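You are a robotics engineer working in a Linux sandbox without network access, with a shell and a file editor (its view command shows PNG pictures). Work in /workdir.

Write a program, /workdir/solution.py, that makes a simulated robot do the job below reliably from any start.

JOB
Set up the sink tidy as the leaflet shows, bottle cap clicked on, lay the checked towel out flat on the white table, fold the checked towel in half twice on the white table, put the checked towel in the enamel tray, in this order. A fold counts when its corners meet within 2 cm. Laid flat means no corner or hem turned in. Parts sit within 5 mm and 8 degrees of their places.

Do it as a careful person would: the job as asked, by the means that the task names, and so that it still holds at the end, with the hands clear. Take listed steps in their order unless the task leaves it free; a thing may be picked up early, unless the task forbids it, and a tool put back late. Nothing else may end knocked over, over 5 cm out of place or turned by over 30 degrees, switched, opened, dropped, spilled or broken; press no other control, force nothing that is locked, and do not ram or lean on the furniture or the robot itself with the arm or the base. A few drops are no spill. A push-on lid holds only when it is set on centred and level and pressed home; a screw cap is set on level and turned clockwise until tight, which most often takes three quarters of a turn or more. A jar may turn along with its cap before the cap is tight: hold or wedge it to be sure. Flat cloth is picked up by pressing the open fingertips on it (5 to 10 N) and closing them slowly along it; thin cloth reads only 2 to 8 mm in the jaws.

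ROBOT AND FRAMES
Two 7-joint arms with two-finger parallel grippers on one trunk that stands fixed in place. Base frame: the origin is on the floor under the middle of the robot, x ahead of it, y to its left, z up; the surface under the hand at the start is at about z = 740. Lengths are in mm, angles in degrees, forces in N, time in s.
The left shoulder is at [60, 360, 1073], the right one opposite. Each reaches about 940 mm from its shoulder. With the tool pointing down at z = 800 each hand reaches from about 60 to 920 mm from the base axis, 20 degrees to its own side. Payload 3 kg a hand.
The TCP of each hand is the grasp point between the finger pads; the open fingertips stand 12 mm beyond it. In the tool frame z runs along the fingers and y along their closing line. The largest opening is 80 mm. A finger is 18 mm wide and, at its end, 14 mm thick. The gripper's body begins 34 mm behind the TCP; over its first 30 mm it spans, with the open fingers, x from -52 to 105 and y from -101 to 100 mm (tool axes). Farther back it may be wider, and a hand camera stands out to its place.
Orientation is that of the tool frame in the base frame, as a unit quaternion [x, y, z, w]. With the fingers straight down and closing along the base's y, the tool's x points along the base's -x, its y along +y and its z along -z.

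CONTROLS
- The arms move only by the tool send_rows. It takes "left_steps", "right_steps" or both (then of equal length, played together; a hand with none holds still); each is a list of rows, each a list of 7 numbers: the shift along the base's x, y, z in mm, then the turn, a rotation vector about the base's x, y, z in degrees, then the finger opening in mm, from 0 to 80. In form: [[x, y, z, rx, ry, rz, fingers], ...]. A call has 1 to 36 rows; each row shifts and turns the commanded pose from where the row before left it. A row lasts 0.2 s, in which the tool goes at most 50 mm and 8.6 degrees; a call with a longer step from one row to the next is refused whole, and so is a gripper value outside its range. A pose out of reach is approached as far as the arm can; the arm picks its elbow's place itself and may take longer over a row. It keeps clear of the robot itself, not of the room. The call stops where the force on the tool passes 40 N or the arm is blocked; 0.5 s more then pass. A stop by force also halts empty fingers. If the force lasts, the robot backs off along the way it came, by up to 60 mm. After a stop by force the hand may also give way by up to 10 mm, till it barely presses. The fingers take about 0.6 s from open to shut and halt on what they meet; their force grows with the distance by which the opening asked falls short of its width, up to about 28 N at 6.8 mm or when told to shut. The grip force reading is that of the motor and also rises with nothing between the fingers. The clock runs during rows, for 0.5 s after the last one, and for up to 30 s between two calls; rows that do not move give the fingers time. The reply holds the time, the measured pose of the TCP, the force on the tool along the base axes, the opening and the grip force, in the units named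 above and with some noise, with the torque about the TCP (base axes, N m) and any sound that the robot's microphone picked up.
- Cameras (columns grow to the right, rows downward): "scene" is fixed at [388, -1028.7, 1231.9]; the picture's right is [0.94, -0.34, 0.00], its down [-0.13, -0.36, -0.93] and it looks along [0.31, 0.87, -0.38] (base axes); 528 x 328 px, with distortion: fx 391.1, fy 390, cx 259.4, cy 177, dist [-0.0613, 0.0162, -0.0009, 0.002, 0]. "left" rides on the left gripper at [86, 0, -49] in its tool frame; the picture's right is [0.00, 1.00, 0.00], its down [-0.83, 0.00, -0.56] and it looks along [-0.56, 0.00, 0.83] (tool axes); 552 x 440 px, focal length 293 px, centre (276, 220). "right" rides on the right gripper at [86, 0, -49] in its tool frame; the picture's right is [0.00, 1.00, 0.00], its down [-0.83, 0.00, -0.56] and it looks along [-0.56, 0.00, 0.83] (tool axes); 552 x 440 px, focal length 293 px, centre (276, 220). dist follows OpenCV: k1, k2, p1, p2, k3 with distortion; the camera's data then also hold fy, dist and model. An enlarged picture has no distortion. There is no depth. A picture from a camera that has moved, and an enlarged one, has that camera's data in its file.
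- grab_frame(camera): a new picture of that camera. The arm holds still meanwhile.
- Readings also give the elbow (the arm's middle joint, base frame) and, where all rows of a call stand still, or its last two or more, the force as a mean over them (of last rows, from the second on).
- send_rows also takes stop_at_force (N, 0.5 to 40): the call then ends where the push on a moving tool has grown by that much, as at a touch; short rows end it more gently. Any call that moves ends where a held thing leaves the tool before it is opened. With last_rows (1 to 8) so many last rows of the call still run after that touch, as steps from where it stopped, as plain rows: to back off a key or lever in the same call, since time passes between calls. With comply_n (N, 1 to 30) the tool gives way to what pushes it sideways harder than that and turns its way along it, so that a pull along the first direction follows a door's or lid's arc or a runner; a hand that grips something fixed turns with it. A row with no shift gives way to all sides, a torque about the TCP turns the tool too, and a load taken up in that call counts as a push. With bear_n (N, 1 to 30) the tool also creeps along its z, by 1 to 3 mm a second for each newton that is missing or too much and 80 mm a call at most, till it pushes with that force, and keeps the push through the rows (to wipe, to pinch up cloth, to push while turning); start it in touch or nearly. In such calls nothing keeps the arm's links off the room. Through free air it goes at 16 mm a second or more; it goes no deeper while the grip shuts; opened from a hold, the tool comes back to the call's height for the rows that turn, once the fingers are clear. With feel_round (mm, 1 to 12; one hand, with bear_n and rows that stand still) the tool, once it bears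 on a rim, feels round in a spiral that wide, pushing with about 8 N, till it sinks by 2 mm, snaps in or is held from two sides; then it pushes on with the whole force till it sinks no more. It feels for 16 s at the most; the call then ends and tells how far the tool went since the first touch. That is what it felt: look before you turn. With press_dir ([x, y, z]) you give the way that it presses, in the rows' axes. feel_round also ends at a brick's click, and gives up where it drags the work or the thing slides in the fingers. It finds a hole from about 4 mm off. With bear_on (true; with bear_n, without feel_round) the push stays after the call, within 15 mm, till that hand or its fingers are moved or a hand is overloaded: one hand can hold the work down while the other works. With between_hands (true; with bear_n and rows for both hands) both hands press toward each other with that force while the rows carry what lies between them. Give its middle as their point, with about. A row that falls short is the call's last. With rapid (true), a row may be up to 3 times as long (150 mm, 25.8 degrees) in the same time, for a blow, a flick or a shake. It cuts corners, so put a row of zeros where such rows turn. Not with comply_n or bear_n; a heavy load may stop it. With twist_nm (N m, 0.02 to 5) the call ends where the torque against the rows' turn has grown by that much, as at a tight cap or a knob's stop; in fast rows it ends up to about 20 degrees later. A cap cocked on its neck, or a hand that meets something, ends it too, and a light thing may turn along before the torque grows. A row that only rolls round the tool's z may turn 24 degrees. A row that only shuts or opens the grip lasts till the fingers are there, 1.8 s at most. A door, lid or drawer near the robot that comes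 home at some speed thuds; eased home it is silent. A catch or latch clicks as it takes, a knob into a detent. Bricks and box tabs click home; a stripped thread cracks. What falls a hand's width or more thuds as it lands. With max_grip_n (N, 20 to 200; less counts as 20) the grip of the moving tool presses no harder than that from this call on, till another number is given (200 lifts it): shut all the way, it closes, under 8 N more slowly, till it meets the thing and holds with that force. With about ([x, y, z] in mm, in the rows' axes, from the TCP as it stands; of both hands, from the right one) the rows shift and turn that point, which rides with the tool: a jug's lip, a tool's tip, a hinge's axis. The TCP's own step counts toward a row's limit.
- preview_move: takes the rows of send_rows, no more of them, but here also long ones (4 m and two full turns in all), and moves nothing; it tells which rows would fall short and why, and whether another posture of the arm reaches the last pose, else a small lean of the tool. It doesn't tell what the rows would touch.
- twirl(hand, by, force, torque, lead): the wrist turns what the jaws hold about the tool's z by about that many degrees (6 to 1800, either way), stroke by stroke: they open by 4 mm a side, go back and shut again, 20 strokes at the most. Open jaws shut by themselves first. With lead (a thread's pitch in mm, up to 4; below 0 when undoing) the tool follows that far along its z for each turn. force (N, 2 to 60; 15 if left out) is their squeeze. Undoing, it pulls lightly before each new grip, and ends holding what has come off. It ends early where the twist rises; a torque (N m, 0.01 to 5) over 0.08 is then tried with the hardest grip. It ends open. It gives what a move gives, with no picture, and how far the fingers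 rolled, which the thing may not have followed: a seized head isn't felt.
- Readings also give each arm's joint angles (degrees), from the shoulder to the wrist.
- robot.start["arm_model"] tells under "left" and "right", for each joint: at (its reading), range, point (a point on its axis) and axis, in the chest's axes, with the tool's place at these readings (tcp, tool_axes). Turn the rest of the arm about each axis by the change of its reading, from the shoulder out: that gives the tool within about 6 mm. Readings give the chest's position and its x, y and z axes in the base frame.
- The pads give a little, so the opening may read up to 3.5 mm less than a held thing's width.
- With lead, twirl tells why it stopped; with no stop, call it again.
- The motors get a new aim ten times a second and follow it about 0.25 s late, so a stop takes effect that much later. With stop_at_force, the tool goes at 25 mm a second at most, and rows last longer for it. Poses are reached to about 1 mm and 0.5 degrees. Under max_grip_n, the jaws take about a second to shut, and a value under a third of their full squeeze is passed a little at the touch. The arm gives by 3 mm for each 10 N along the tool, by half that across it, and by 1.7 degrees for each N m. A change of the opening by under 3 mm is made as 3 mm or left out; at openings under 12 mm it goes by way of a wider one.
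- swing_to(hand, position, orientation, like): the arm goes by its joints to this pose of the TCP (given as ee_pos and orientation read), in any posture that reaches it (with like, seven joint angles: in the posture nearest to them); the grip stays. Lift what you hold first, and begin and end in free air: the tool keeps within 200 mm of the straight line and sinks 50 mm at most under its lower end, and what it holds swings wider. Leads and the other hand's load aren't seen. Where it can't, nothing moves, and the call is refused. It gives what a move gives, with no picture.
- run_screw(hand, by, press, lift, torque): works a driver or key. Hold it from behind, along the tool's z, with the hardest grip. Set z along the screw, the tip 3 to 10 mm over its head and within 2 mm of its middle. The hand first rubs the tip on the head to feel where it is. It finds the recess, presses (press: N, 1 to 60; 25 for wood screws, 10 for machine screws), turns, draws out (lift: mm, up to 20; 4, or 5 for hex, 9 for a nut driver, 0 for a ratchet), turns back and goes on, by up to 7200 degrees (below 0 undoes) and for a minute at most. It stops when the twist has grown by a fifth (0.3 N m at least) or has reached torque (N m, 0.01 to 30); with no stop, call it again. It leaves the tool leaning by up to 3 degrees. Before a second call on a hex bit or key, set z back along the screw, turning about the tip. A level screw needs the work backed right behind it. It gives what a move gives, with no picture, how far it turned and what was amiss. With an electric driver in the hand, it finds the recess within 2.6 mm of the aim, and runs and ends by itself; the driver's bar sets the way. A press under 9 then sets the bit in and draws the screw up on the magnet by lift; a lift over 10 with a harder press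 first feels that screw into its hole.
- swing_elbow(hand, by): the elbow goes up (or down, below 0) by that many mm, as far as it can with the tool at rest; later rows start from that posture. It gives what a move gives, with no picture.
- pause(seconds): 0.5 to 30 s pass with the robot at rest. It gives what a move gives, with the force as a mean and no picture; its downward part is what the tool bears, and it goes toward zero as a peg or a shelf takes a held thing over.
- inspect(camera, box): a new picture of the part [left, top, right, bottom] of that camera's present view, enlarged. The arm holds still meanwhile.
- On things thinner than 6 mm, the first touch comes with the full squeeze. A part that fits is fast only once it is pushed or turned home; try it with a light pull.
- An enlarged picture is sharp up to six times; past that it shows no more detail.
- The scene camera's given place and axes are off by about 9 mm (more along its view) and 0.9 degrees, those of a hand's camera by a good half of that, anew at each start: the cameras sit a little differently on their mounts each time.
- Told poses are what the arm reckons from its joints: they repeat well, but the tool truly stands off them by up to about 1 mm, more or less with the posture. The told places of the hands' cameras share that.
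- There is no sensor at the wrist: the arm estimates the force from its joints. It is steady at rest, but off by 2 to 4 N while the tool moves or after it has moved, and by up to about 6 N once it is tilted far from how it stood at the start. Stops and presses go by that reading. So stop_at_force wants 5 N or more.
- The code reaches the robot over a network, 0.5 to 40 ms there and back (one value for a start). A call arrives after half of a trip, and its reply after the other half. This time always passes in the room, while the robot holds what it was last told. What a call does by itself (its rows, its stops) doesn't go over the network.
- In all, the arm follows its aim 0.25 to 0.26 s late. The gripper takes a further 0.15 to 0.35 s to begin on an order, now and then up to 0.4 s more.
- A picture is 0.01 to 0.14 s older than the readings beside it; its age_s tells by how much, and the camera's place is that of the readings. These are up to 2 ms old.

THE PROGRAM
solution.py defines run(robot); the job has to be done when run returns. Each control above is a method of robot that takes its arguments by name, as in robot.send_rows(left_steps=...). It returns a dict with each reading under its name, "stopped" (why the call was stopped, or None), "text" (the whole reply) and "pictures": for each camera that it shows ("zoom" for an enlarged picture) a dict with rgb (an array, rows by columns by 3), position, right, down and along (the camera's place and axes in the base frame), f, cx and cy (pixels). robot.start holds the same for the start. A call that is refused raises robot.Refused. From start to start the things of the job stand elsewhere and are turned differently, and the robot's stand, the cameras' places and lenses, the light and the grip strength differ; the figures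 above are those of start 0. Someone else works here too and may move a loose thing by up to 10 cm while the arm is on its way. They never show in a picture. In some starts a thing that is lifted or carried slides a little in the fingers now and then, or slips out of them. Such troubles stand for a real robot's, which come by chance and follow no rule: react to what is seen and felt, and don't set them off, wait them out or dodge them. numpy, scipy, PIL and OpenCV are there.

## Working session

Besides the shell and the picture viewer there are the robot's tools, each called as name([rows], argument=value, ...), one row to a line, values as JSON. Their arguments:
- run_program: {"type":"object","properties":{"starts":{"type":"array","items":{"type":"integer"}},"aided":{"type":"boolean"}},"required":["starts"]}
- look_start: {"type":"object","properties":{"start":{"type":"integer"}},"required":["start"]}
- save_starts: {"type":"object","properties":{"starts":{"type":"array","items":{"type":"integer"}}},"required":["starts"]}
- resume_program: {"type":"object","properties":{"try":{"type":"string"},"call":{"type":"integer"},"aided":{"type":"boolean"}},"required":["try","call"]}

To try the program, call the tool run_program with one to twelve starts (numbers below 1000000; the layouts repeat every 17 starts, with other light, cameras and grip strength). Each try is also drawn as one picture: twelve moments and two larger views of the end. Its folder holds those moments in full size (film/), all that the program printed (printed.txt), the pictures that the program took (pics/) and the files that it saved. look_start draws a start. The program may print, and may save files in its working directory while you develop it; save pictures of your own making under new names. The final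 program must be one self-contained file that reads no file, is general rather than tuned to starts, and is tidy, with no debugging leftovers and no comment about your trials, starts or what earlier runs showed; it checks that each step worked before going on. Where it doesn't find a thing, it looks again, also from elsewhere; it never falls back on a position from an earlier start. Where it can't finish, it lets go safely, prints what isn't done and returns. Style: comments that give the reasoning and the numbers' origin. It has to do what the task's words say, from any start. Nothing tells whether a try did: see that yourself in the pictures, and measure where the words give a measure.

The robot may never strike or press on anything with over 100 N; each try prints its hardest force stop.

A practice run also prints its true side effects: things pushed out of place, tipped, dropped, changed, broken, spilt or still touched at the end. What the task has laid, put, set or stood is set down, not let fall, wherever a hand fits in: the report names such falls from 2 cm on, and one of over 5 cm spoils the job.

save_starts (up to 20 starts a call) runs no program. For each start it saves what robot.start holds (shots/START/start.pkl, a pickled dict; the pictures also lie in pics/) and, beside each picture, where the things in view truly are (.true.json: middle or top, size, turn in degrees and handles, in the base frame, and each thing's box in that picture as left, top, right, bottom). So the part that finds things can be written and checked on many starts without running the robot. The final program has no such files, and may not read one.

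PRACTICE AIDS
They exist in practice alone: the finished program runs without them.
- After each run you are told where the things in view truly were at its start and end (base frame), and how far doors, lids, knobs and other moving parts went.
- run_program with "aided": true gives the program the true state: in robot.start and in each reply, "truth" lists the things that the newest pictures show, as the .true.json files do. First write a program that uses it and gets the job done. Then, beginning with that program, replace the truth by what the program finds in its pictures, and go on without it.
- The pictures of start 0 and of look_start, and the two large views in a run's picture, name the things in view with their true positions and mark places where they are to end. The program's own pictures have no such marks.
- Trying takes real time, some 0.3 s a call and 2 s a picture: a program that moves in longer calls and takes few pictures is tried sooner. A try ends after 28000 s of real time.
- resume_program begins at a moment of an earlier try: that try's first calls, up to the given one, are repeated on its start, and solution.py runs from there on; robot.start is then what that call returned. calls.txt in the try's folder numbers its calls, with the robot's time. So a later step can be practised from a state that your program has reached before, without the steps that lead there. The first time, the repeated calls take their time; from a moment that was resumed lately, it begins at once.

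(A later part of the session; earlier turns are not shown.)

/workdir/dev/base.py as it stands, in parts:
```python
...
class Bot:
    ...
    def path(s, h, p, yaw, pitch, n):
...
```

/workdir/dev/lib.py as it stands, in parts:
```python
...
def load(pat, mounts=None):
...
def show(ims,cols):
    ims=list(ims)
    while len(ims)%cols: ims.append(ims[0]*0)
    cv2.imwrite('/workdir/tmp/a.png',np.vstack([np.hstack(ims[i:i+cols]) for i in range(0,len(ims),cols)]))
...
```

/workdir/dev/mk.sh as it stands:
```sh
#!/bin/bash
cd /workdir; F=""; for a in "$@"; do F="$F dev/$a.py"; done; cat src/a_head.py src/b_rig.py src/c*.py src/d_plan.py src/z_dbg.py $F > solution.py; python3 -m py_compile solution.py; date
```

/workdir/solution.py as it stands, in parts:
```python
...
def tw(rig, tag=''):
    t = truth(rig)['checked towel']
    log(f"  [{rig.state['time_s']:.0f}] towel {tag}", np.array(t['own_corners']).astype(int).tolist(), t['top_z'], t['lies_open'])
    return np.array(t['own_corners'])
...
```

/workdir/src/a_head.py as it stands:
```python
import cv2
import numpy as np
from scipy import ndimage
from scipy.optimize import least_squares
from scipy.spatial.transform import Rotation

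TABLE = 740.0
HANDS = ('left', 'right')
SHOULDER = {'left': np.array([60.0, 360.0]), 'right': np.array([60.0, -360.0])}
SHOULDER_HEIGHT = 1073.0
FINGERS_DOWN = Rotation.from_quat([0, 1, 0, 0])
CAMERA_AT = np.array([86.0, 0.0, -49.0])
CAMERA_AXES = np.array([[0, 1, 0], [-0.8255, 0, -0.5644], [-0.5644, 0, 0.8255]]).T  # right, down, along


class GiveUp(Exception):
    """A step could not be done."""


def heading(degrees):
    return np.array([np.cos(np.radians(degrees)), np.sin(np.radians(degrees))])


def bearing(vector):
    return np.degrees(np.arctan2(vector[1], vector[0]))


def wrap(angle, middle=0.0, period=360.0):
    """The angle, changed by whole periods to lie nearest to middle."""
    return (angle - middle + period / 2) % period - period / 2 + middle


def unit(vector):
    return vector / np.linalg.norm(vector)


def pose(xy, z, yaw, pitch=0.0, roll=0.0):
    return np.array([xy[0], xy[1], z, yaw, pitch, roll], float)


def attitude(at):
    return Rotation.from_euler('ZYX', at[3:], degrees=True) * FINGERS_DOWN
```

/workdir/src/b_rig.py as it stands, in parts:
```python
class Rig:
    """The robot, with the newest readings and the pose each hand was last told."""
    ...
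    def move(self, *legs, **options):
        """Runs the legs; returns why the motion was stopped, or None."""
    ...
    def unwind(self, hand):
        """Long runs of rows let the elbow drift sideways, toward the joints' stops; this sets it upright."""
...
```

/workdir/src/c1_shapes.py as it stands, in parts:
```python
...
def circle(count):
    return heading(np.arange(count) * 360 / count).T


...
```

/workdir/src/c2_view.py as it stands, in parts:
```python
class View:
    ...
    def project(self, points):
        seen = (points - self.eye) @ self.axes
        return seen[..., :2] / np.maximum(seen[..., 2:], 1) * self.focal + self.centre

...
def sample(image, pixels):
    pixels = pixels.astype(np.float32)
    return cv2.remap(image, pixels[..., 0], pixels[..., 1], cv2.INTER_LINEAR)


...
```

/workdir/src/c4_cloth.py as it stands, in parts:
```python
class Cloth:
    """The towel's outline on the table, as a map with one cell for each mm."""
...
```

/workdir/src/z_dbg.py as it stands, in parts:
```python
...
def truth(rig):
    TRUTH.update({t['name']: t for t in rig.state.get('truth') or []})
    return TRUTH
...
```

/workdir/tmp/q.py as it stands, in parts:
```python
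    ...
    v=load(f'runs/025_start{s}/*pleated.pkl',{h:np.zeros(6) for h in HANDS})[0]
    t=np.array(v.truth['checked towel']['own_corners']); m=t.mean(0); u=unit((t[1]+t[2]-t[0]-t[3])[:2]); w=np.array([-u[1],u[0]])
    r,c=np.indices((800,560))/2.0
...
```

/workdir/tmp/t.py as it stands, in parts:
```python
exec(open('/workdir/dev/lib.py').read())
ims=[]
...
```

View /workdir/tmp/a.png

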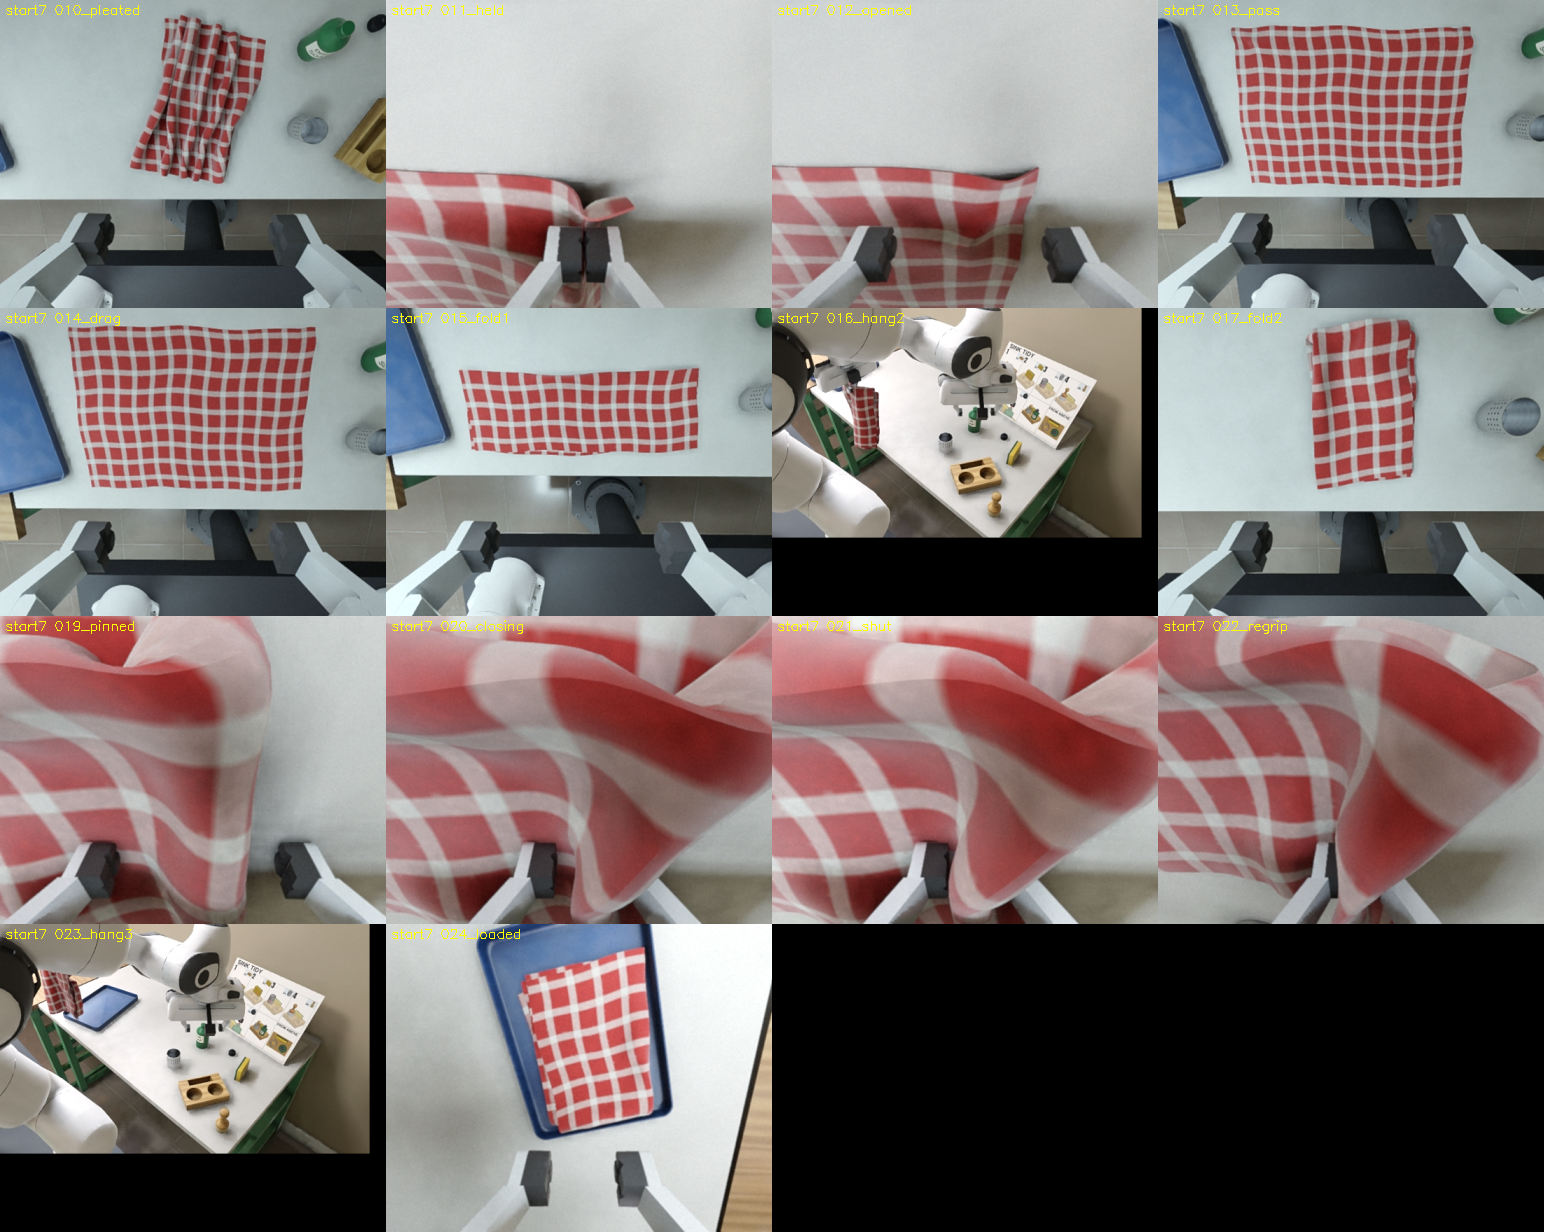

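```bash
cd /workdir; tail -n 32 runs/007_start3/solution.py; head -c 1500 runs/007_start3/printed.txt; echo; python3 - <<'E'
import glob,pickle
import numpy as np
for s in range(17):
    f=sorted(glob.glob(f'runs/01[79]_start{s}/*.pkl'))
    T={}
    for g in f:
        for t in pickle.load(open(g,'rb'))['truth'] or []: T.setdefault(t['name'],t)
    w=T['white table']['top']; tr=T['enamel tray']; td=T['sink tidy']; tw=T.get('checked towel')
    print(s,'F',round(w[0]-365),'yc',round(w[1]),'tray',np.round(tr['centre'][:2]),round(tr['yaw']),'tidy',np.round(td['centre'][:2]),round(td['yaw']),'towel',np.round(np.array(tw['corners'])[:,:2]).astype(int).tolist() if tw else None)
E
```

```text
            R = rz(y0 + (yaw - y0) * i / n) @ Rot.from_rotvec(w * i / n, degrees=True).as_matrix() @ T0
            rows.append([*map(float, (p - p0) / n), *map(float, Rot.from_matrix(R @ Rp.T).as_rotvec(degrees=True)), float(s.grip[h])]); Rp = R
        return rows
    def both(s, L, R, step=45, **kw):
        T = {'left': L, 'right': R}
        n = int(max(max(1, np.ceil(d / step), np.ceil(a / 8)) for d, a in (s.path(h, *T[h], None) for h in T)))
        return s.send({h: s.path(h, *T[h], n) for h in T}, **kw)
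    def pinch2(s, h, xy, yaw, w=36, f=7, pitch=0, n=5, z=765):
        s.go(h, [*xy, 810], yaw, pitch, g=w)
        s.go(h, [*xy, z], yaw, pitch)
        s.go(h, [*xy, 745], yaw, pitch, stop_at_force=5, step=4); s.say('touch', h)
        rows = [[0] * 6 + [w]] * 2 + [[0] * 6 + [float(x)] for x in np.linspace(w, 0, n + 1)[1:]]
        s.grip[h] = 0
        s.send({h: rows}, bear_n=f, press_dir=[0, 0, -1]); s.say('pinched', h)
    def open2(s, g):
        s.grip = {h: g for h in s.grip}
        s.send({h: [[0] * 6 + [float(g)]] * 3 for h in s.grip})
    def top(s, x, y, z=1080):
        s.both(([x + 100, y, z], 0, 34), ([500, -330, 1050], 0, 0)); s.snap('left'); return s.towel('top')
def run(robot):
    b = Bot(robot)
    b.both(([520, 250, 1000], -90, 0), ([520, -250, 1000], 90, 0))
    first = True
    for cx, cy in ((480, 50), (660, 0), (660, 150), (560, -50)):
        for d in (135, 220, 300):
            out = []
            for ang in (-90, -60, -45, -30, 0, 30, 45, 60, 90):
                u = rz(ang)[:2, :2] @ [0, 1]
                L = [*(np.array([cx, cy]) + u * d / 2), 760]; R = [*(np.array([cx, cy]) - u * d / 2), 760]
                rep = robot.preview_move(left_steps=b.path('left', L, ang - 90, 0, 4), right_steps=b.path('right', R, ang + 90, 0, 4))
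                if first: print(rep); first = False
                print(cx, cy, d, ang, '|', rep['text'].replace('\n', ' / ')[:420])
{'stopped': None, 'text': 'left hand would fall short: row 4 (row 4: the arm would meet the other arm; short by 23.0 mm and 7.0 degrees; another posture of the arm reaches the last pose)\nright hand would fall short: row 4 (row 4: the arm would meet the other arm; short by 22.0 mm and 5.0 degrees; another posture of the arm reaches the last pose)', 'left hand would fall short': 'row 4 (row 4: the arm would meet the other arm; short by 23.0 mm and 7.0 degrees; another posture of the arm reaches the last pose)', 'right hand would fall short': 'row 4 (row 4: the arm would meet the other arm; short by 22.0 mm and 5.0 degrees; another posture of the arm reaches the last pose)', 'pictures': {}}
480 50 135 -90 | left hand would fall short: row 4 (row 4: the arm would meet the other arm; short by 23.0 mm and 7.0 degrees; another posture of the arm reaches the last pose) / right hand would fall short: row 4 (row 4: the arm would meet the other arm; short by 22.0 mm and 5.0 degrees; another posture of the arm reaches the last pose)
480 50 135 -60 | every row is in reach
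480 50 135 -45 | every row is in reach
480 50 135 -30 | every row is in reach
480 50 135 0 | every row is in reach
480 50 135 30 | every row is in reach
480 50 135 45 | every row is in reach
480 50 135 60 | left hand would fall short: row 4 (row 4: the arm would meet the other arm; short by 28.0 mm and 5.0 degrees; another posture of the arm reaches the last pose)
480 50 135 90 | left hand would fall short: row 4 (row 4
0 F 310 yc 70 tray [580. 492.] -73 tidy [ 501. -283.] 154 towel [[356, 204], [408, -19], [729, 38], [683, 244]]
1 F 410 yc 70 tray [650. 488.] -78 tidy [ 646. -353.] 104 towel [[485, 240], [506, 11], [832, 25], [812, 240]]
2 F 410 yc 70 tray [747. 500.] -79 tidy [ 609. -203.] 89 towel [[467, 23], [771, -95], [839, 110], [539, 241]]
3 F 410 yc 20 tray [685. 376.] -90 tidy [ 547. -189.] -180 towel [[542, -70], [868, -70], [861, 141], [531, 160]]
4 F 410 yc 20 tray [621. 330.] -92 tidy [ 568. -382.] -89 towel [[441, 114], [466, -114], [791, -97], [768, 119]]
5 F 310 yc 70 tray [567. 452.] -97 tidy [ 578. -408.] -125 towel [[387, 52], [702, -34], [747, 177], [436, 275]]
6 F 260 yc 70 tray [478. 461.] -69 tidy [ 513. -355.] 58 towel [[341, 42], [667, 41], [658, 255], [328, 277]]
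7 F 360 yc 20 tray [568. 336.] -77 tidy [ 502. -379.] -31 towel [[400, -35], [715, -116], [758, 95], [444, 184]]
8 F 410 yc 20 tray [657. 356.] -101 tidy [ 617. -421.] -65 towel [[465, 13], [785, -46], [815, 166], [495, 239]]
9 F 310 yc 20 tray [630. 354.] -98 tidy [ 607. -199.] 22 towel [[374, 39], [664, -111], [754, 87], [468, 246]]
10 F 460 yc 20 tray [690. 390.] -78 tidy [ 581. -275.] 75 towel [[502, 136], [527, -92], [852, -75], [831, 138]]
11 F 360 yc 20 tray [669. 431.] -73 tidy [ 556. -380.] -90 towel [[450, 116], [480, -111], [805, -85], [780, 127]]
12 F 360 yc 20 tray [602. 428.] -72 tidy [ 569. -488.] 111 towel [[447, 47], [748, -78], [820, 126], [524, 263]]
13 F 260 yc 70 tray [564. 404.] -69 tidy [ 422. -391.] -86 towel [[353, 10], [668, -71], [711, 141], [398, 234]]
14 F 360 yc -30 tray [629. 381.] -83 tidy [ 651. -427.] 88 towel [[435, 66], [511, -150], [823, -58], [753, 145]]
15 F 360 yc 70 tray [685. 453.] -88 tidy [ 461. -420.] -55 towel [[391, 180], [475, -31], [784, 72], [708, 272]]
16 F 310 yc 70 tray [510. 395.] -101 tidy [ 671. -328.] -47 towel [[321, 152], [394, -72], [709, 12], [644, 226]]
```

```bash
cd /workdir; cat > dev/p2.py <<'E'
import re
def prev(rig, goals):
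    rows, _ = rig.rows([{**goals, 'step': 80}])
    t = rig.robot.preview_move(**{h + '_steps': r[:36] for h, r in rows.items()})['text']
    if 'every row' in t: return 'ok'
    return ('x' if 'other arm' in t else 'b' if 'body' in t else 'r') + str(int(max(float(v) for v in re.findall(r'short by ([\d.]+) mm', t) or [0])))
def run(robot):
    rig = Rig(robot)
    for far, near, yf, yn in (('left', 'right', -180, 0), ('left', 'right', 0, 0), ('right', 'left', 180, 0)):
        rig.move({'left': pose((520, 330), 1080, 0), 'right': pose((520, -330), 1080, 0)})
        s = 1 if far == 'left' else -1
        rig.move({far: pose((620, 100 + s * 200), 1080, yf), near: pose((440, 100 - s * 200), 1080, yn)})
        for h in HANDS: rig.unwind(h)
        print(far, 'far', yf)
        for pf, pn in ((0, 0), (0, -12), (-12, -12), (-16, -16)) if yf else ((0, -12), (12, -12), (22, -15), (30, 0)):
            out = []
            for x, y in ((400, 100), (400, 200), (500, 100), (500, 200), (600, 100), (600, 200)):
                out.append('/'.join(prev(rig, {far: pose((x + 70, y), z, yf, pf), near: pose((x - 70, y), z, yn, pn)}) for z in (755, 1020)))
            print(' ', pf, pn, ' '.join(out))
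    print(attitude(pose((0,0),0,0,12)).apply([0,0,1]))
E
dev/mk.sh p2
```

```text
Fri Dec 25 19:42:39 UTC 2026
```

run_program(starts=[3], aided=true)

```text
start 3: the program ran to its end; ended at 23 s after 150 calls; force stops 0; side effects: none; picture: runs/031_start3/film.png
truly, at the start (base frame, mm): sink tidy middle [547.0, -189.0, 756.0], turned -180.0 degrees; dish sponge middle [768.0, -227.0, 769.0], turned 130.0 degrees; brush cup middle [463.0, -427.0, 773.0], turned 123.0 degrees; pot brush middle [809.0, -451.0, 790.0], turned 165.0 degrees; soap bottle middle [595.0, -325.0, 797.0], turned 81.0 degrees; bottle cap middle [475.0, -540.0, 753.0], turned -65.0 degrees; checked towel middle [700.0, 41.0, 753.0], its own corners [[542.0, -70.0, 741.0], [868.0, -70.0, 741.0], [861.0, 141.0, 743.0], [530.0, 152.0, 741.0]], 39% lying open; white table top [775.0, 20.0, 740.0], turned 90.0 degrees; towel tray top [685.0, 376.0, 744.0], turned -90.0 degrees; enamel tray middle [685.0, 376.0, 754.0], turned -90.0 degrees
truly, at the end (base frame, mm): sink tidy middle [547.0, -189.0, 756.0], turned -180.0 degrees; dish sponge middle [768.0, -227.0, 769.0], turned 130.0 degrees; brush cup middle [463.0, -427.0, 773.0], turned 123.0 degrees; pot brush middle [809.0, -451.0, 790.0], turned 165.0 degrees; soap bottle middle [595.0, -325.0, 797.0], turned 81.0 degrees; bottle cap middle [475.0, -540.0, 753.0], turned -65.0 degrees; checked towel middle [700.0, 41.0, 753.0], its own corners [[542.0, -70.0, 741.0], [868.0, -70.0, 741.0], [861.0, 141.0, 743.0], [530.0, 152.0, 741.0]], 39% lying open; white table top [775.0, 20.0, 740.0], turned 90.0 degrees; towel tray top [685.0, 376.0, 744.0], turned -90.0 degrees; enamel tray middle [685.0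, 376.0, 754.0], turned -90.0 degrees
left far -180
  0 0 x24/x44 x65/ok x49/ok x49/x77 x70/x58 x20/x35
  0 -12 ok/x42 x10/x56 x20/x25 ok/x11 ok/ok x67/x80
  -12 -12 ok/ok ok/ok ok/ok ok/x11 ok/ok ok/x39
  -16 -16 ok/ok ok/ok ok/ok ok/ok ok/ok ok/ok
left far 0
  0 -12 ok/x32 ok/x56 x18/x25 ok/x49 ok/x30 x58/x51
  12 -12 ok/ok ok/ok ok/ok ok/ok ok/ok ok/x19
  22 -15 ok/ok ok/ok ok/ok ok/ok ok/ok ok/ok
  30 0 ok/ok ok/ok ok/ok ok/ok ok/ok ok/x19
right far 180
  0 0 x12/x58 ok/x25 x20/x57 x26/x21 x28/x50 x63/x58
  0 -12 x57/x44 x41/x25 x68/ok x11/x10 x31/x38 x51/x58
  -12 -12 ok/ok ok/ok ok/ok ok/ok x21/x26 r17/r11
  -16 -16 ok/ok ok/ok ok/ok ok/r15 r18/r27 r32/r23
[-0.20791169  0.         -0.9781476 ]
```

```bash
cd /workdir; grep -B2 -A3 STOP runs/030_start13/log.txt runs/026_start12/log.txt | cut -c1-260; head -c 600 runs/030_start13/calls.txt; grep -n -i "stop" runs/030_start13/calls.txt | head -5 | cut -c1-300; grep -h "bear" runs/030_start{7,12,4}/log.txt | cut -c1-200
```

```text
runs/030_start13/log.txt-  [186] towel fold1 [[346, 10, 745], [346, 0, 742], [358, 494, 741], [373, 462, 743]] 769.0 0.5
runs/030_start13/log.txt-   cloth 89046 70 True [195. 500.] -1 [[348.0, -1.0], [522.0, 12.0], [524.0, 493.0], [355.0, 498.0]]
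runs/030_start13/log.txt:   STOP stopped in row 2 (left hand): the force on the tool passed its limit at 40 N (the readings [[442.0, 239.0, 755.0, -188.0, 0.0, -0.0]]
runs/030_start13/log.txt:   STOP stopped in row 2 (left hand): the force on the tool passed its limit at 40 N (the readings [[443.0, 239.0, 754.0, -188.0, 0.0, -0.0]]
runs/030_start13/log.txt:   STOP stopped in row 1 (left hand): the force on the tool passed its limit at 40 N (the readings [[443.0, 239.0, 754.0, -188.0, 0.0, -0.0]]
runs/030_start13/log.txt:   STOP stopped in row 2 (left hand): the force on the tool passed its limit at 40 N (the readings [[444.0, 239.0, 754.0, -188.0, 0.0, -0.0]]
runs/030_start13/log.txt-   bear [[2.6], [26.6]] [np.float64(751.7)] [[0.41, 0.39, 0.08]]
runs/030_start13/log.txt-   held centre [2.3]
runs/030_start13/log.txt-  [219] towel hang2 [[246, 9, 790], [257, 27, 753], [239, 4, 756], [230, 36, 737]] 1024.0 0.08
--
runs/026_start12/log.txt-  [103] towel pass [[388, -73, 741], [736, -66, 741], [748, 437, 741], [405, 437, 741]] 751.0 0.99
runs/026_start12/log.txt-   cloth 176929 140 True [358. 525.] -1 [[390.0, -73.0], [736.0, -64.0], [745.0, 434.0], [405.0, 433.0]]
runs/026_start12/log.txt:   STOP stopped in row 2 (left hand): the force on the tool passed its limit at 40 N (the readings [[432.0, 423.0, 754.0, -91.0, 0.0, 0.0]]
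runs/026_start12/log.txt:   STOP stopped in row 2 (left hand): the force on the tool passed its limit at 40 N (the readings [[432.0, 423.0, 754.0, -91.0, 0.0, 0.0]]
runs/026_start12/log.txt-   bear [[3.7, 0.3], [10.7, 0.3]] [np.float64(753.7), np.float64(752.9)] [[0.07, 0.26, 0.05], [0.08, 0.03, 0.01]]
runs/026_start12/log.txt-   held corner [2.3, 0.0]
runs/026_start12/log.txt-   bear [[4.5, 5.1], [3.2, 7.6]] [np.float64(752.0), np.float64(749.1)] [[0.09, -0.04, 0.0], [0.21, 0.01, 0.08]]
1 1.7 s send_rows
2 1.8 s grab_frame
3 1.8 s grab_frame
4 3.5 s send_rows
5 3.5 s grab_frame
6 3.5 s grab_frame
7 5.6 s send_rows
8 10.2 s send_rows
9 10.2 s grab_frame
10 13.5 s send_rows
11 13.6 s grab_frame
12 16.9 s send_rows
13 18.5 s swing_to
14 18.6 s grab_frame
15 21.9 s send_rows
16 21.9 s grab_frame
17 26.2 s send_rows
18 29.3 s send_rows
19 31.0 s send_rows
20 32.1 s send_rows
21 35.8 s send_rows
22 36.9 s send_rows
23 38.7 s send_rows
24 38.7 s grab_frame
25 41.2 s send_rows
26 45.9 s send_rows
27 47.4 s swing_to
28 47.5 s grab_frame
29 51.5 s send_rows
30 56.2 s send_rows
31 57.9    bear [[4.7, 5.5], [6.7, 7.3]] [np.float64(751.9), np.float64(751.6)] [[-0.17, -0.04, 0.01], [0.12, 0.08, -0.07]]
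   bear [[1.3, 2.0], [3.6, 3.8]] [np.float64(751.1), np.float64(752.0)] [[0.07, 0.18, 0.04], [-0.1, -0.3, 0.0]]
   bear [[7.5, 9.5], [9.5, 9.4]] [np.float64(753.7), np.float64(750.7)] [[0.05, 0.16, 0.14], [0.03, -0.03, 0.17]]
   bear [[14.3], [25.8]] [np.float64(752.4)] [[-0.31, 0.11, 0.07]]
   bear [[9.3], [12.1]] [np.float64(753.9)] [[0.08, -0.25, 0.32]]
   bear [[6.5, 7.3], [7.0, 7.2]] [np.float64(749.7), np.float64(751.6)] [[-0.04, 0.16, 0.11], [0.07, 0.08, -0.01]]
   bear [[2.6, 3.8], [3.8, 4.3]] [np.float64(752.5), np.float64(752.1)] [[0.12, 0.02, 0.08], [-0.06, 0.03, 0.05]]
   bear [[8.0, 9.2], [10.2, 9.1]] [np.float64(749.2), np.float64(750.0)] [[-0.01, 0.16, 0.05], [0.01, 0.16, 0.0]]
   bear [[13.0], [23.4]] [np.float64(753.7)] [[0.18, 0.22, -0.05]]
   bear [[6.5], [9.0]] [np.float64(750.1)] [[0.07, 0.25, 0.0]]
   bear [[7.6, 5.9], [7.5, 7.2]] [np.float64(749.2), np.float64(750.1)] [[-0.05, 0.11, 0.05], [0.05, -0.14, 0.26]]
   bear [[3.1, 2.2], [3.8, 4.0]] [np.float64(752.7), np.float64(752.1)] [[0.03, -0.08, 0.12], [0.16, -0.07, 0.19]]
   bear [[6.7, 8.9], [8.7, 8.8]] [np.float64(749.4), np.float64(750.5)] [[-0.03, -0.29, 0.06], [-0.11, -0.03, 0.28]]
   bear [[15.6], [18.1]] [np.float64(752.0)] [[0.15, -0.17, 0.07]]
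```

```bash
cd /workdir; for r in 021 022 023 024 025 026; do echo "=== $r"; f=$(ls -d runs/${r}_start* | head -1); grep -E "V ?= ?dict|V\[.*\] ?=[^=]|rev ?[,=]" $f/solution.py | grep -v "^def" | cut -c1-230 | tail -n 4; for d in runs/${r}_start*; do echo "${d#*start}: $(grep -m1 pass $d/printed.txt | cut -c1-200)"; done; done
```

```text
=== 021
1: miss corner; pass 0.24 z784 a37 n37; drag 0.24 z782 a36 n38; smooth 0.25 z782 a39 n36
12: miss corner; pass 0.26 z786 a44 n32; drag 0.27 z776 a45 n41; smooth 0.29 z776 a48 n48
13: pass 0.41 z783 a70 n58; drag 0.48 z783 a81 n65; smooth 0.51 z780 a87 n71
15: pass 0.22 z796 a38 n34; drag 0.24 z793 a43 n37; smooth 0.25 z792 a45 n36
4: pass 0.23 z786 a36 n45; drag 0.25 z786 a39 n48; smooth 0.26 z788 a39 n48
7: pass 0.34 z788 a54 n57; drag 0.34 z788 a53 n56; smooth 0.35 z787 a55 n58
=== 022
    log('   stretch', half, hist); half -= 4; rev = V['rev']
    rig.move(two(first, 1110, 25), two(first + 30, 1050, 20), two(stop - 100, 825, 22), two(stop, 762 + rev, 12), two(stop - rev, 759, 6))
        V.update([dict(name='A', flap=26, rev=0, gap=2, pull=0, drags=[(-1, 60), (1, 60)]), dict(name='B', flap=26, rev=20, gap=2, pull=0, drags=[(1, 30)]),
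                  dict(name='C', flap=26, rev=20, gap=2, pull=0, drags=[(-1, 45), (1, 45)]), dict(name='D', flap=32, rev=30, gap=0.5, pull=40, drags=[(1, 20)])][k % 4])
0: pass C 0.88 z763 a155 n134; drag -1 1.0 z756 a179 n139; drag 1 1.0 z748 a178 n139; 
1: near 85 3.0 pass A 0.92 z764 a163 n129; drag -1 0.98 z760 a173 n133; drag 1 0.98 z758 a165 n127; 
12: pass D 0.81 z765 a142 n117; drag 1 0.87 z759 a152 n128; 
13: pass A 0.97 z756 a174 n139; drag -1 1.0 z747 a179 n139; drag 1 1.0 z745 a180 n139; 
15: near 55 2.7 pass B 0.96 z761 a171 n138; drag 1 1.0 z753 a176 n139; 
3: near 80 2.3 pass D 0.9 z770 a161 n123; drag 1 0.92 z771 a162 n127; 
4: pass B 0.93 z766 a165 n139; drag 1 0.98 z748 a169 n136; 
7: pass C 0.85 z762 a148 n121; drag -1 0.93 z761 a162 n129; drag 1 0.98 z757 a172 n135; 
=== 023
    log('   stretch', half, hist); half -= 4; rev = V['rev']
    rig.move(two(first, 1110, 25), two(first, 1030, 20), two(stop - 100, 825, 22), two(stop, 762 + rev, 12), two(stop - rev, 759, 6))
        V.update(dict(name='B', flap=26, rev=22, gap=2, pull=0, drags=[(1, 35)]))
1: near 80 2.7 miss corner; pass B 0.91 z768 a162 n135; drag 1 1.0 z753 a96 n81; 
12: pass B 0.92 z770 a164 n139; drag 1 0.96 z758 a172 n140; 
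13: pass B 0.94 z767 a168 n136; drag 1 0.99 z755 a177 n139; 
15: near 55 2.7 pass B 0.88 z766 a160 n135; drag 1 0.98 z748 a175 n140; 
4: pass B 0.94 z760 a168 n140; drag 1 0.99 z747 a176 n140; 
7: pass B 0.92 z768 a165 n135; drag 1 1.0 z749 a177 n140; 
=== 024
    log('   stretch', half, hist); half -= 4; rev = V['rev']
    rig.move(two(first, 1110, 25), two(first, 1030, 20), two(stop - 100, 825, 22), two(stop, 762 + rev, 12), two(stop - rev, 759, 6))
        V = dict(roll=roll, off=off, f2=16, pin=(30, 40)[k % 2], overlap=(5, 8)[k % 2], jf=3, flap=26, rev=22, gap=2, pull=0, drags=[(1, 50)])
0: pass 0.92 z766 a163 n136; drag 0.96 z758 a172 n138 [512, 345, 485, 316]; 
12: pass 0.93 z767 a167 n139; drag 0.96 z757 a172 n140 [516, 354, 510, 314]; 
13: pass 0.94 z758 a168 n139; drag 1.0 z746 a179 n140 [511, 353, 509, 347]; 
15: near 55 3.0 pass 0.84 z768 a147 n123; drag 0.8 z761 a143 n116 [515, 295, 464, 285]; 
4: pass 0.93 z765 a166 n140; drag 1.0 z745 a179 n140 [515, 354, 513, 350]; 
6: pass 0.92 z767 a164 n136; drag 0.97 z766 a172 n135 [516, 353, 462, 345]; 
7: pass 0.93 z762 a167 n139; drag 0.96 z758 a171 n139 [513, 352, 504, 316]; 
9: pass 0.92 z770 a164 n139; drag 0.99 z746 a177 n140 [508, 355, 511, 352]; 
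=== 025
        V = dict(flap=26, across=80, loss=10)
        V['gap'], V['open'], V['pull'] = ((12, 44, 0), (12, 44, 40), (22, 70, 0), (6, 70, 25))[k % 4]
        V['wide'], V['f2'], V['overlap'], V['roll'], V['high'], V['open2'], V['push'] = ((80, 16, 6, 0, 770, 80, 0), (66, 24, 4, 0, 770, 80, 0), (80, 16, 6, 35, 790, 60, 40), (66, 24, 4, 35, 790, 60, 40))[k // 2]
0:     c, t = overview(rig, mid, 'pass'); print('pass', V['gap'], V['open'], V['pull'], state(c), sides(t), len(c.squares), int(t[:, 0].min() - near), end='; ')
1: pass 12 44 0 0.18 z826 a29 n35 [174, 51, 179, 66] 3 -10; drag 0.18 z816 a29 n30 [172, 33, 195, 81]; 
12: pass 6 70 25 0.31 z792 a49 n46 [276, 147, 294, 312] 18 -37; drag 0.33 z790 a55 n46 [293, 150, 311, 315]; 
13: pass 12 44 0 0.22 z810 a38 n39 [417, 92, 415, 46] 10 69; drag 0.24 z802 a41 n37 [434, 77, 422, 50]; 
15: pass 12 44 40 0.32 z783 a52 n53 [431, 139, 446, 99] 16 -22; drag 0.35 z792 a59 n56 [459, 142, 452, 139]; 
4: pass 12 44 40 0.38 z787 a64 n54 [322, 276, 343, 300] 21 -33; drag 0.4 z790 a65 n51 [321, 277, 367, 304]; 
7: pass 22 70 0 0.26 z794 a39 n39 [341, 71, 437, 39] 14 56; drag 0.29 z784 a43 n46 [367, 69, 445, 34]; 
9: pass 6 70 25 0.36 z796 a60 n58 [253, 216, 390, 328] 8 -14; Traceback (most recent call last):
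=== 026
        V = dict(flap=26, across=80, loss=10)
        V['gap'], V['open'], V['pull'] = ((12, 44, 0), (12, 44, 40), (22, 70, 0), (6, 70, 25))[k % 4]
        V['wide'], V['f2'], V['overlap'], V['roll'], V['high'], V['open2'], V['push'] = ((80, 16, 6, 0, 770, 80, 0), (66, 24, 4, 0, 770, 80, 0), (80, 16, 6, 35, 790, 60, 40), (66, 24, 4, 35, 790, 60, 40))[k // 2]
        V['first'] = dict(zip(('gap', 'open', 'pull'), ((14, 70, 0), (24, 70, 0), (34, 70, 0), (24, 70, -25))[k % 4]))
0: pass 0.99 z760 a176 n139 [507, 332, 497, 344] 96 13; pass 0.91 z763 a156 n116 [508, 295, 509, 270] 76 8; drag 0.9 z751 a156 n113 [501, 284, 507, 275]; 
1: near 80 2.5 miss corner; pass 0.93 z766 a165 n132 [509, 339, 449, 260] 90 16; pass 0.91 z762 a153 n112 [494, 298, 514, 283] 74 12; drag 0.91 z756 a156 n115 [499, 309, 513, 284]; 
12: pass 0.99 z751 a176 n140 [510, 348, 503, 343] 96 -7; miss corner; pass 0.86 z762 a155 n119 [501, 277, 505, 258] 74 16; drag 0.89 z756 a155 n111 [504, 279, 508, 251]; 
13: pass 0.94 z761 a169 n133 [472, 340, 505, 339] 92 9; miss corner; pass 0.88 z764 a157 n118 [499, 253, 513, 274] 72 15; drag 0.88 z757 a158 n118 [507, 256, 514, 278]; 
15: near 55 4.3 pass 0.99 z756 a177 n139 [515, 343, 496, 347] 95 -6; miss corner; pass 0.9 z760 a156 n114 [498, 299, 508, 289] 75 11; drag 0.91 z756 a156 n113 [501, 295, 511, 287]; 
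4: pass 0.98 z758 a175 n140 [510, 347, 496, 345] 95 -6; pass 0.9 z775 a155 n113 [489, 307, 515, 285] 77 11; drag 0.91 z760 a156 n115 [503, 305, 514, 284]; 
7: pass 0.98 z772 a172 n137 [513, 350, 496, 319] 93 -2; miss corner; pass 0.9 z759 a155 n113 [502, 281, 511, 260] 75 23; drag 0.9 z756 a155 n113 [504, 282, 512, 251]; 
9: pass 0.95 z771 a169 n135 [509, 343, 504, 313] 93 11; miss corner; pass 0.89 z767 a152 n108 [500, 276, 510, 274] 73 14; drag 0.91 z756 a154 n110 [506, 285, 513, 275]; 
```

```bash
cd /workdir; cat > dev/pm.py <<'E'
# plan-view montage of towel pickles: pm.py cols scale glob...
exec(open('/workdir/dev/lib.py').read())
cols=int(sys.argv[1]); sc=float(sys.argv[2]); ims=[]
for g in sys.argv[3:]:
  for v in load(g):
    t=v.truth.get('checked towel'); c=np.array(t['own_corners']); m=Cloth(v).middle
    H,Wd=int(os.environ.get('H',420)),int(os.environ.get('W',580))
    X,Y=np.meshgrid(m[0]+H/2-np.arange(0,H,1/sc),m[1]+Wd/2-np.arange(0,Wd,1/sc),indexing='ij')
    im=sample(v.rgb,v.project(np.dstack([X,Y,X*0+742])))[:,:,::-1].astype(np.uint8).copy()
    for k,p in enumerate(c):
        q=(int((m[1]+Wd/2-p[1])*sc),int((m[0]+H/2-p[0])*sc)); cv2.circle(im,q,2,(255,0,0),-1); cv2.putText(im,str(k),(q[0]+3,q[1]),0,0.35,(255,0,0),1)
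    cv2.putText(im,v.file.split('/')[1].replace('start','')+' '+os.path.basename(v.file)[:-4],(3,10),0,0.38,(0,0,0),1); ims.append(im)
show(ims,cols)
E
python3 dev/pm.py 6 0.5 'runs/024_start[07]/*_pass.pkl' 'runs/024_start12/*_pass.pkl' 'runs/024_start6/*_pass.pkl' 'runs/024_start15/*_pass.pkl' 'runs/024_start4/*_pass.pkl' 'runs/024_start[07]/*_drag.pkl' 'runs/024_start12/*_drag.pkl' 'runs/024_start6/*_drag.pkl' 'runs/024_start15/*_drag.pkl' 'runs/024_start4/*_drag.pkl' 'runs/030_start[0149]/*_pass.pkl' 'runs/030_start1[35]/*_pass.pkl' 'runs/022_start[17]/*_pass.pkl' 'runs/022_start[17]/*_drag.pkl'
```

```text
(no output)
```

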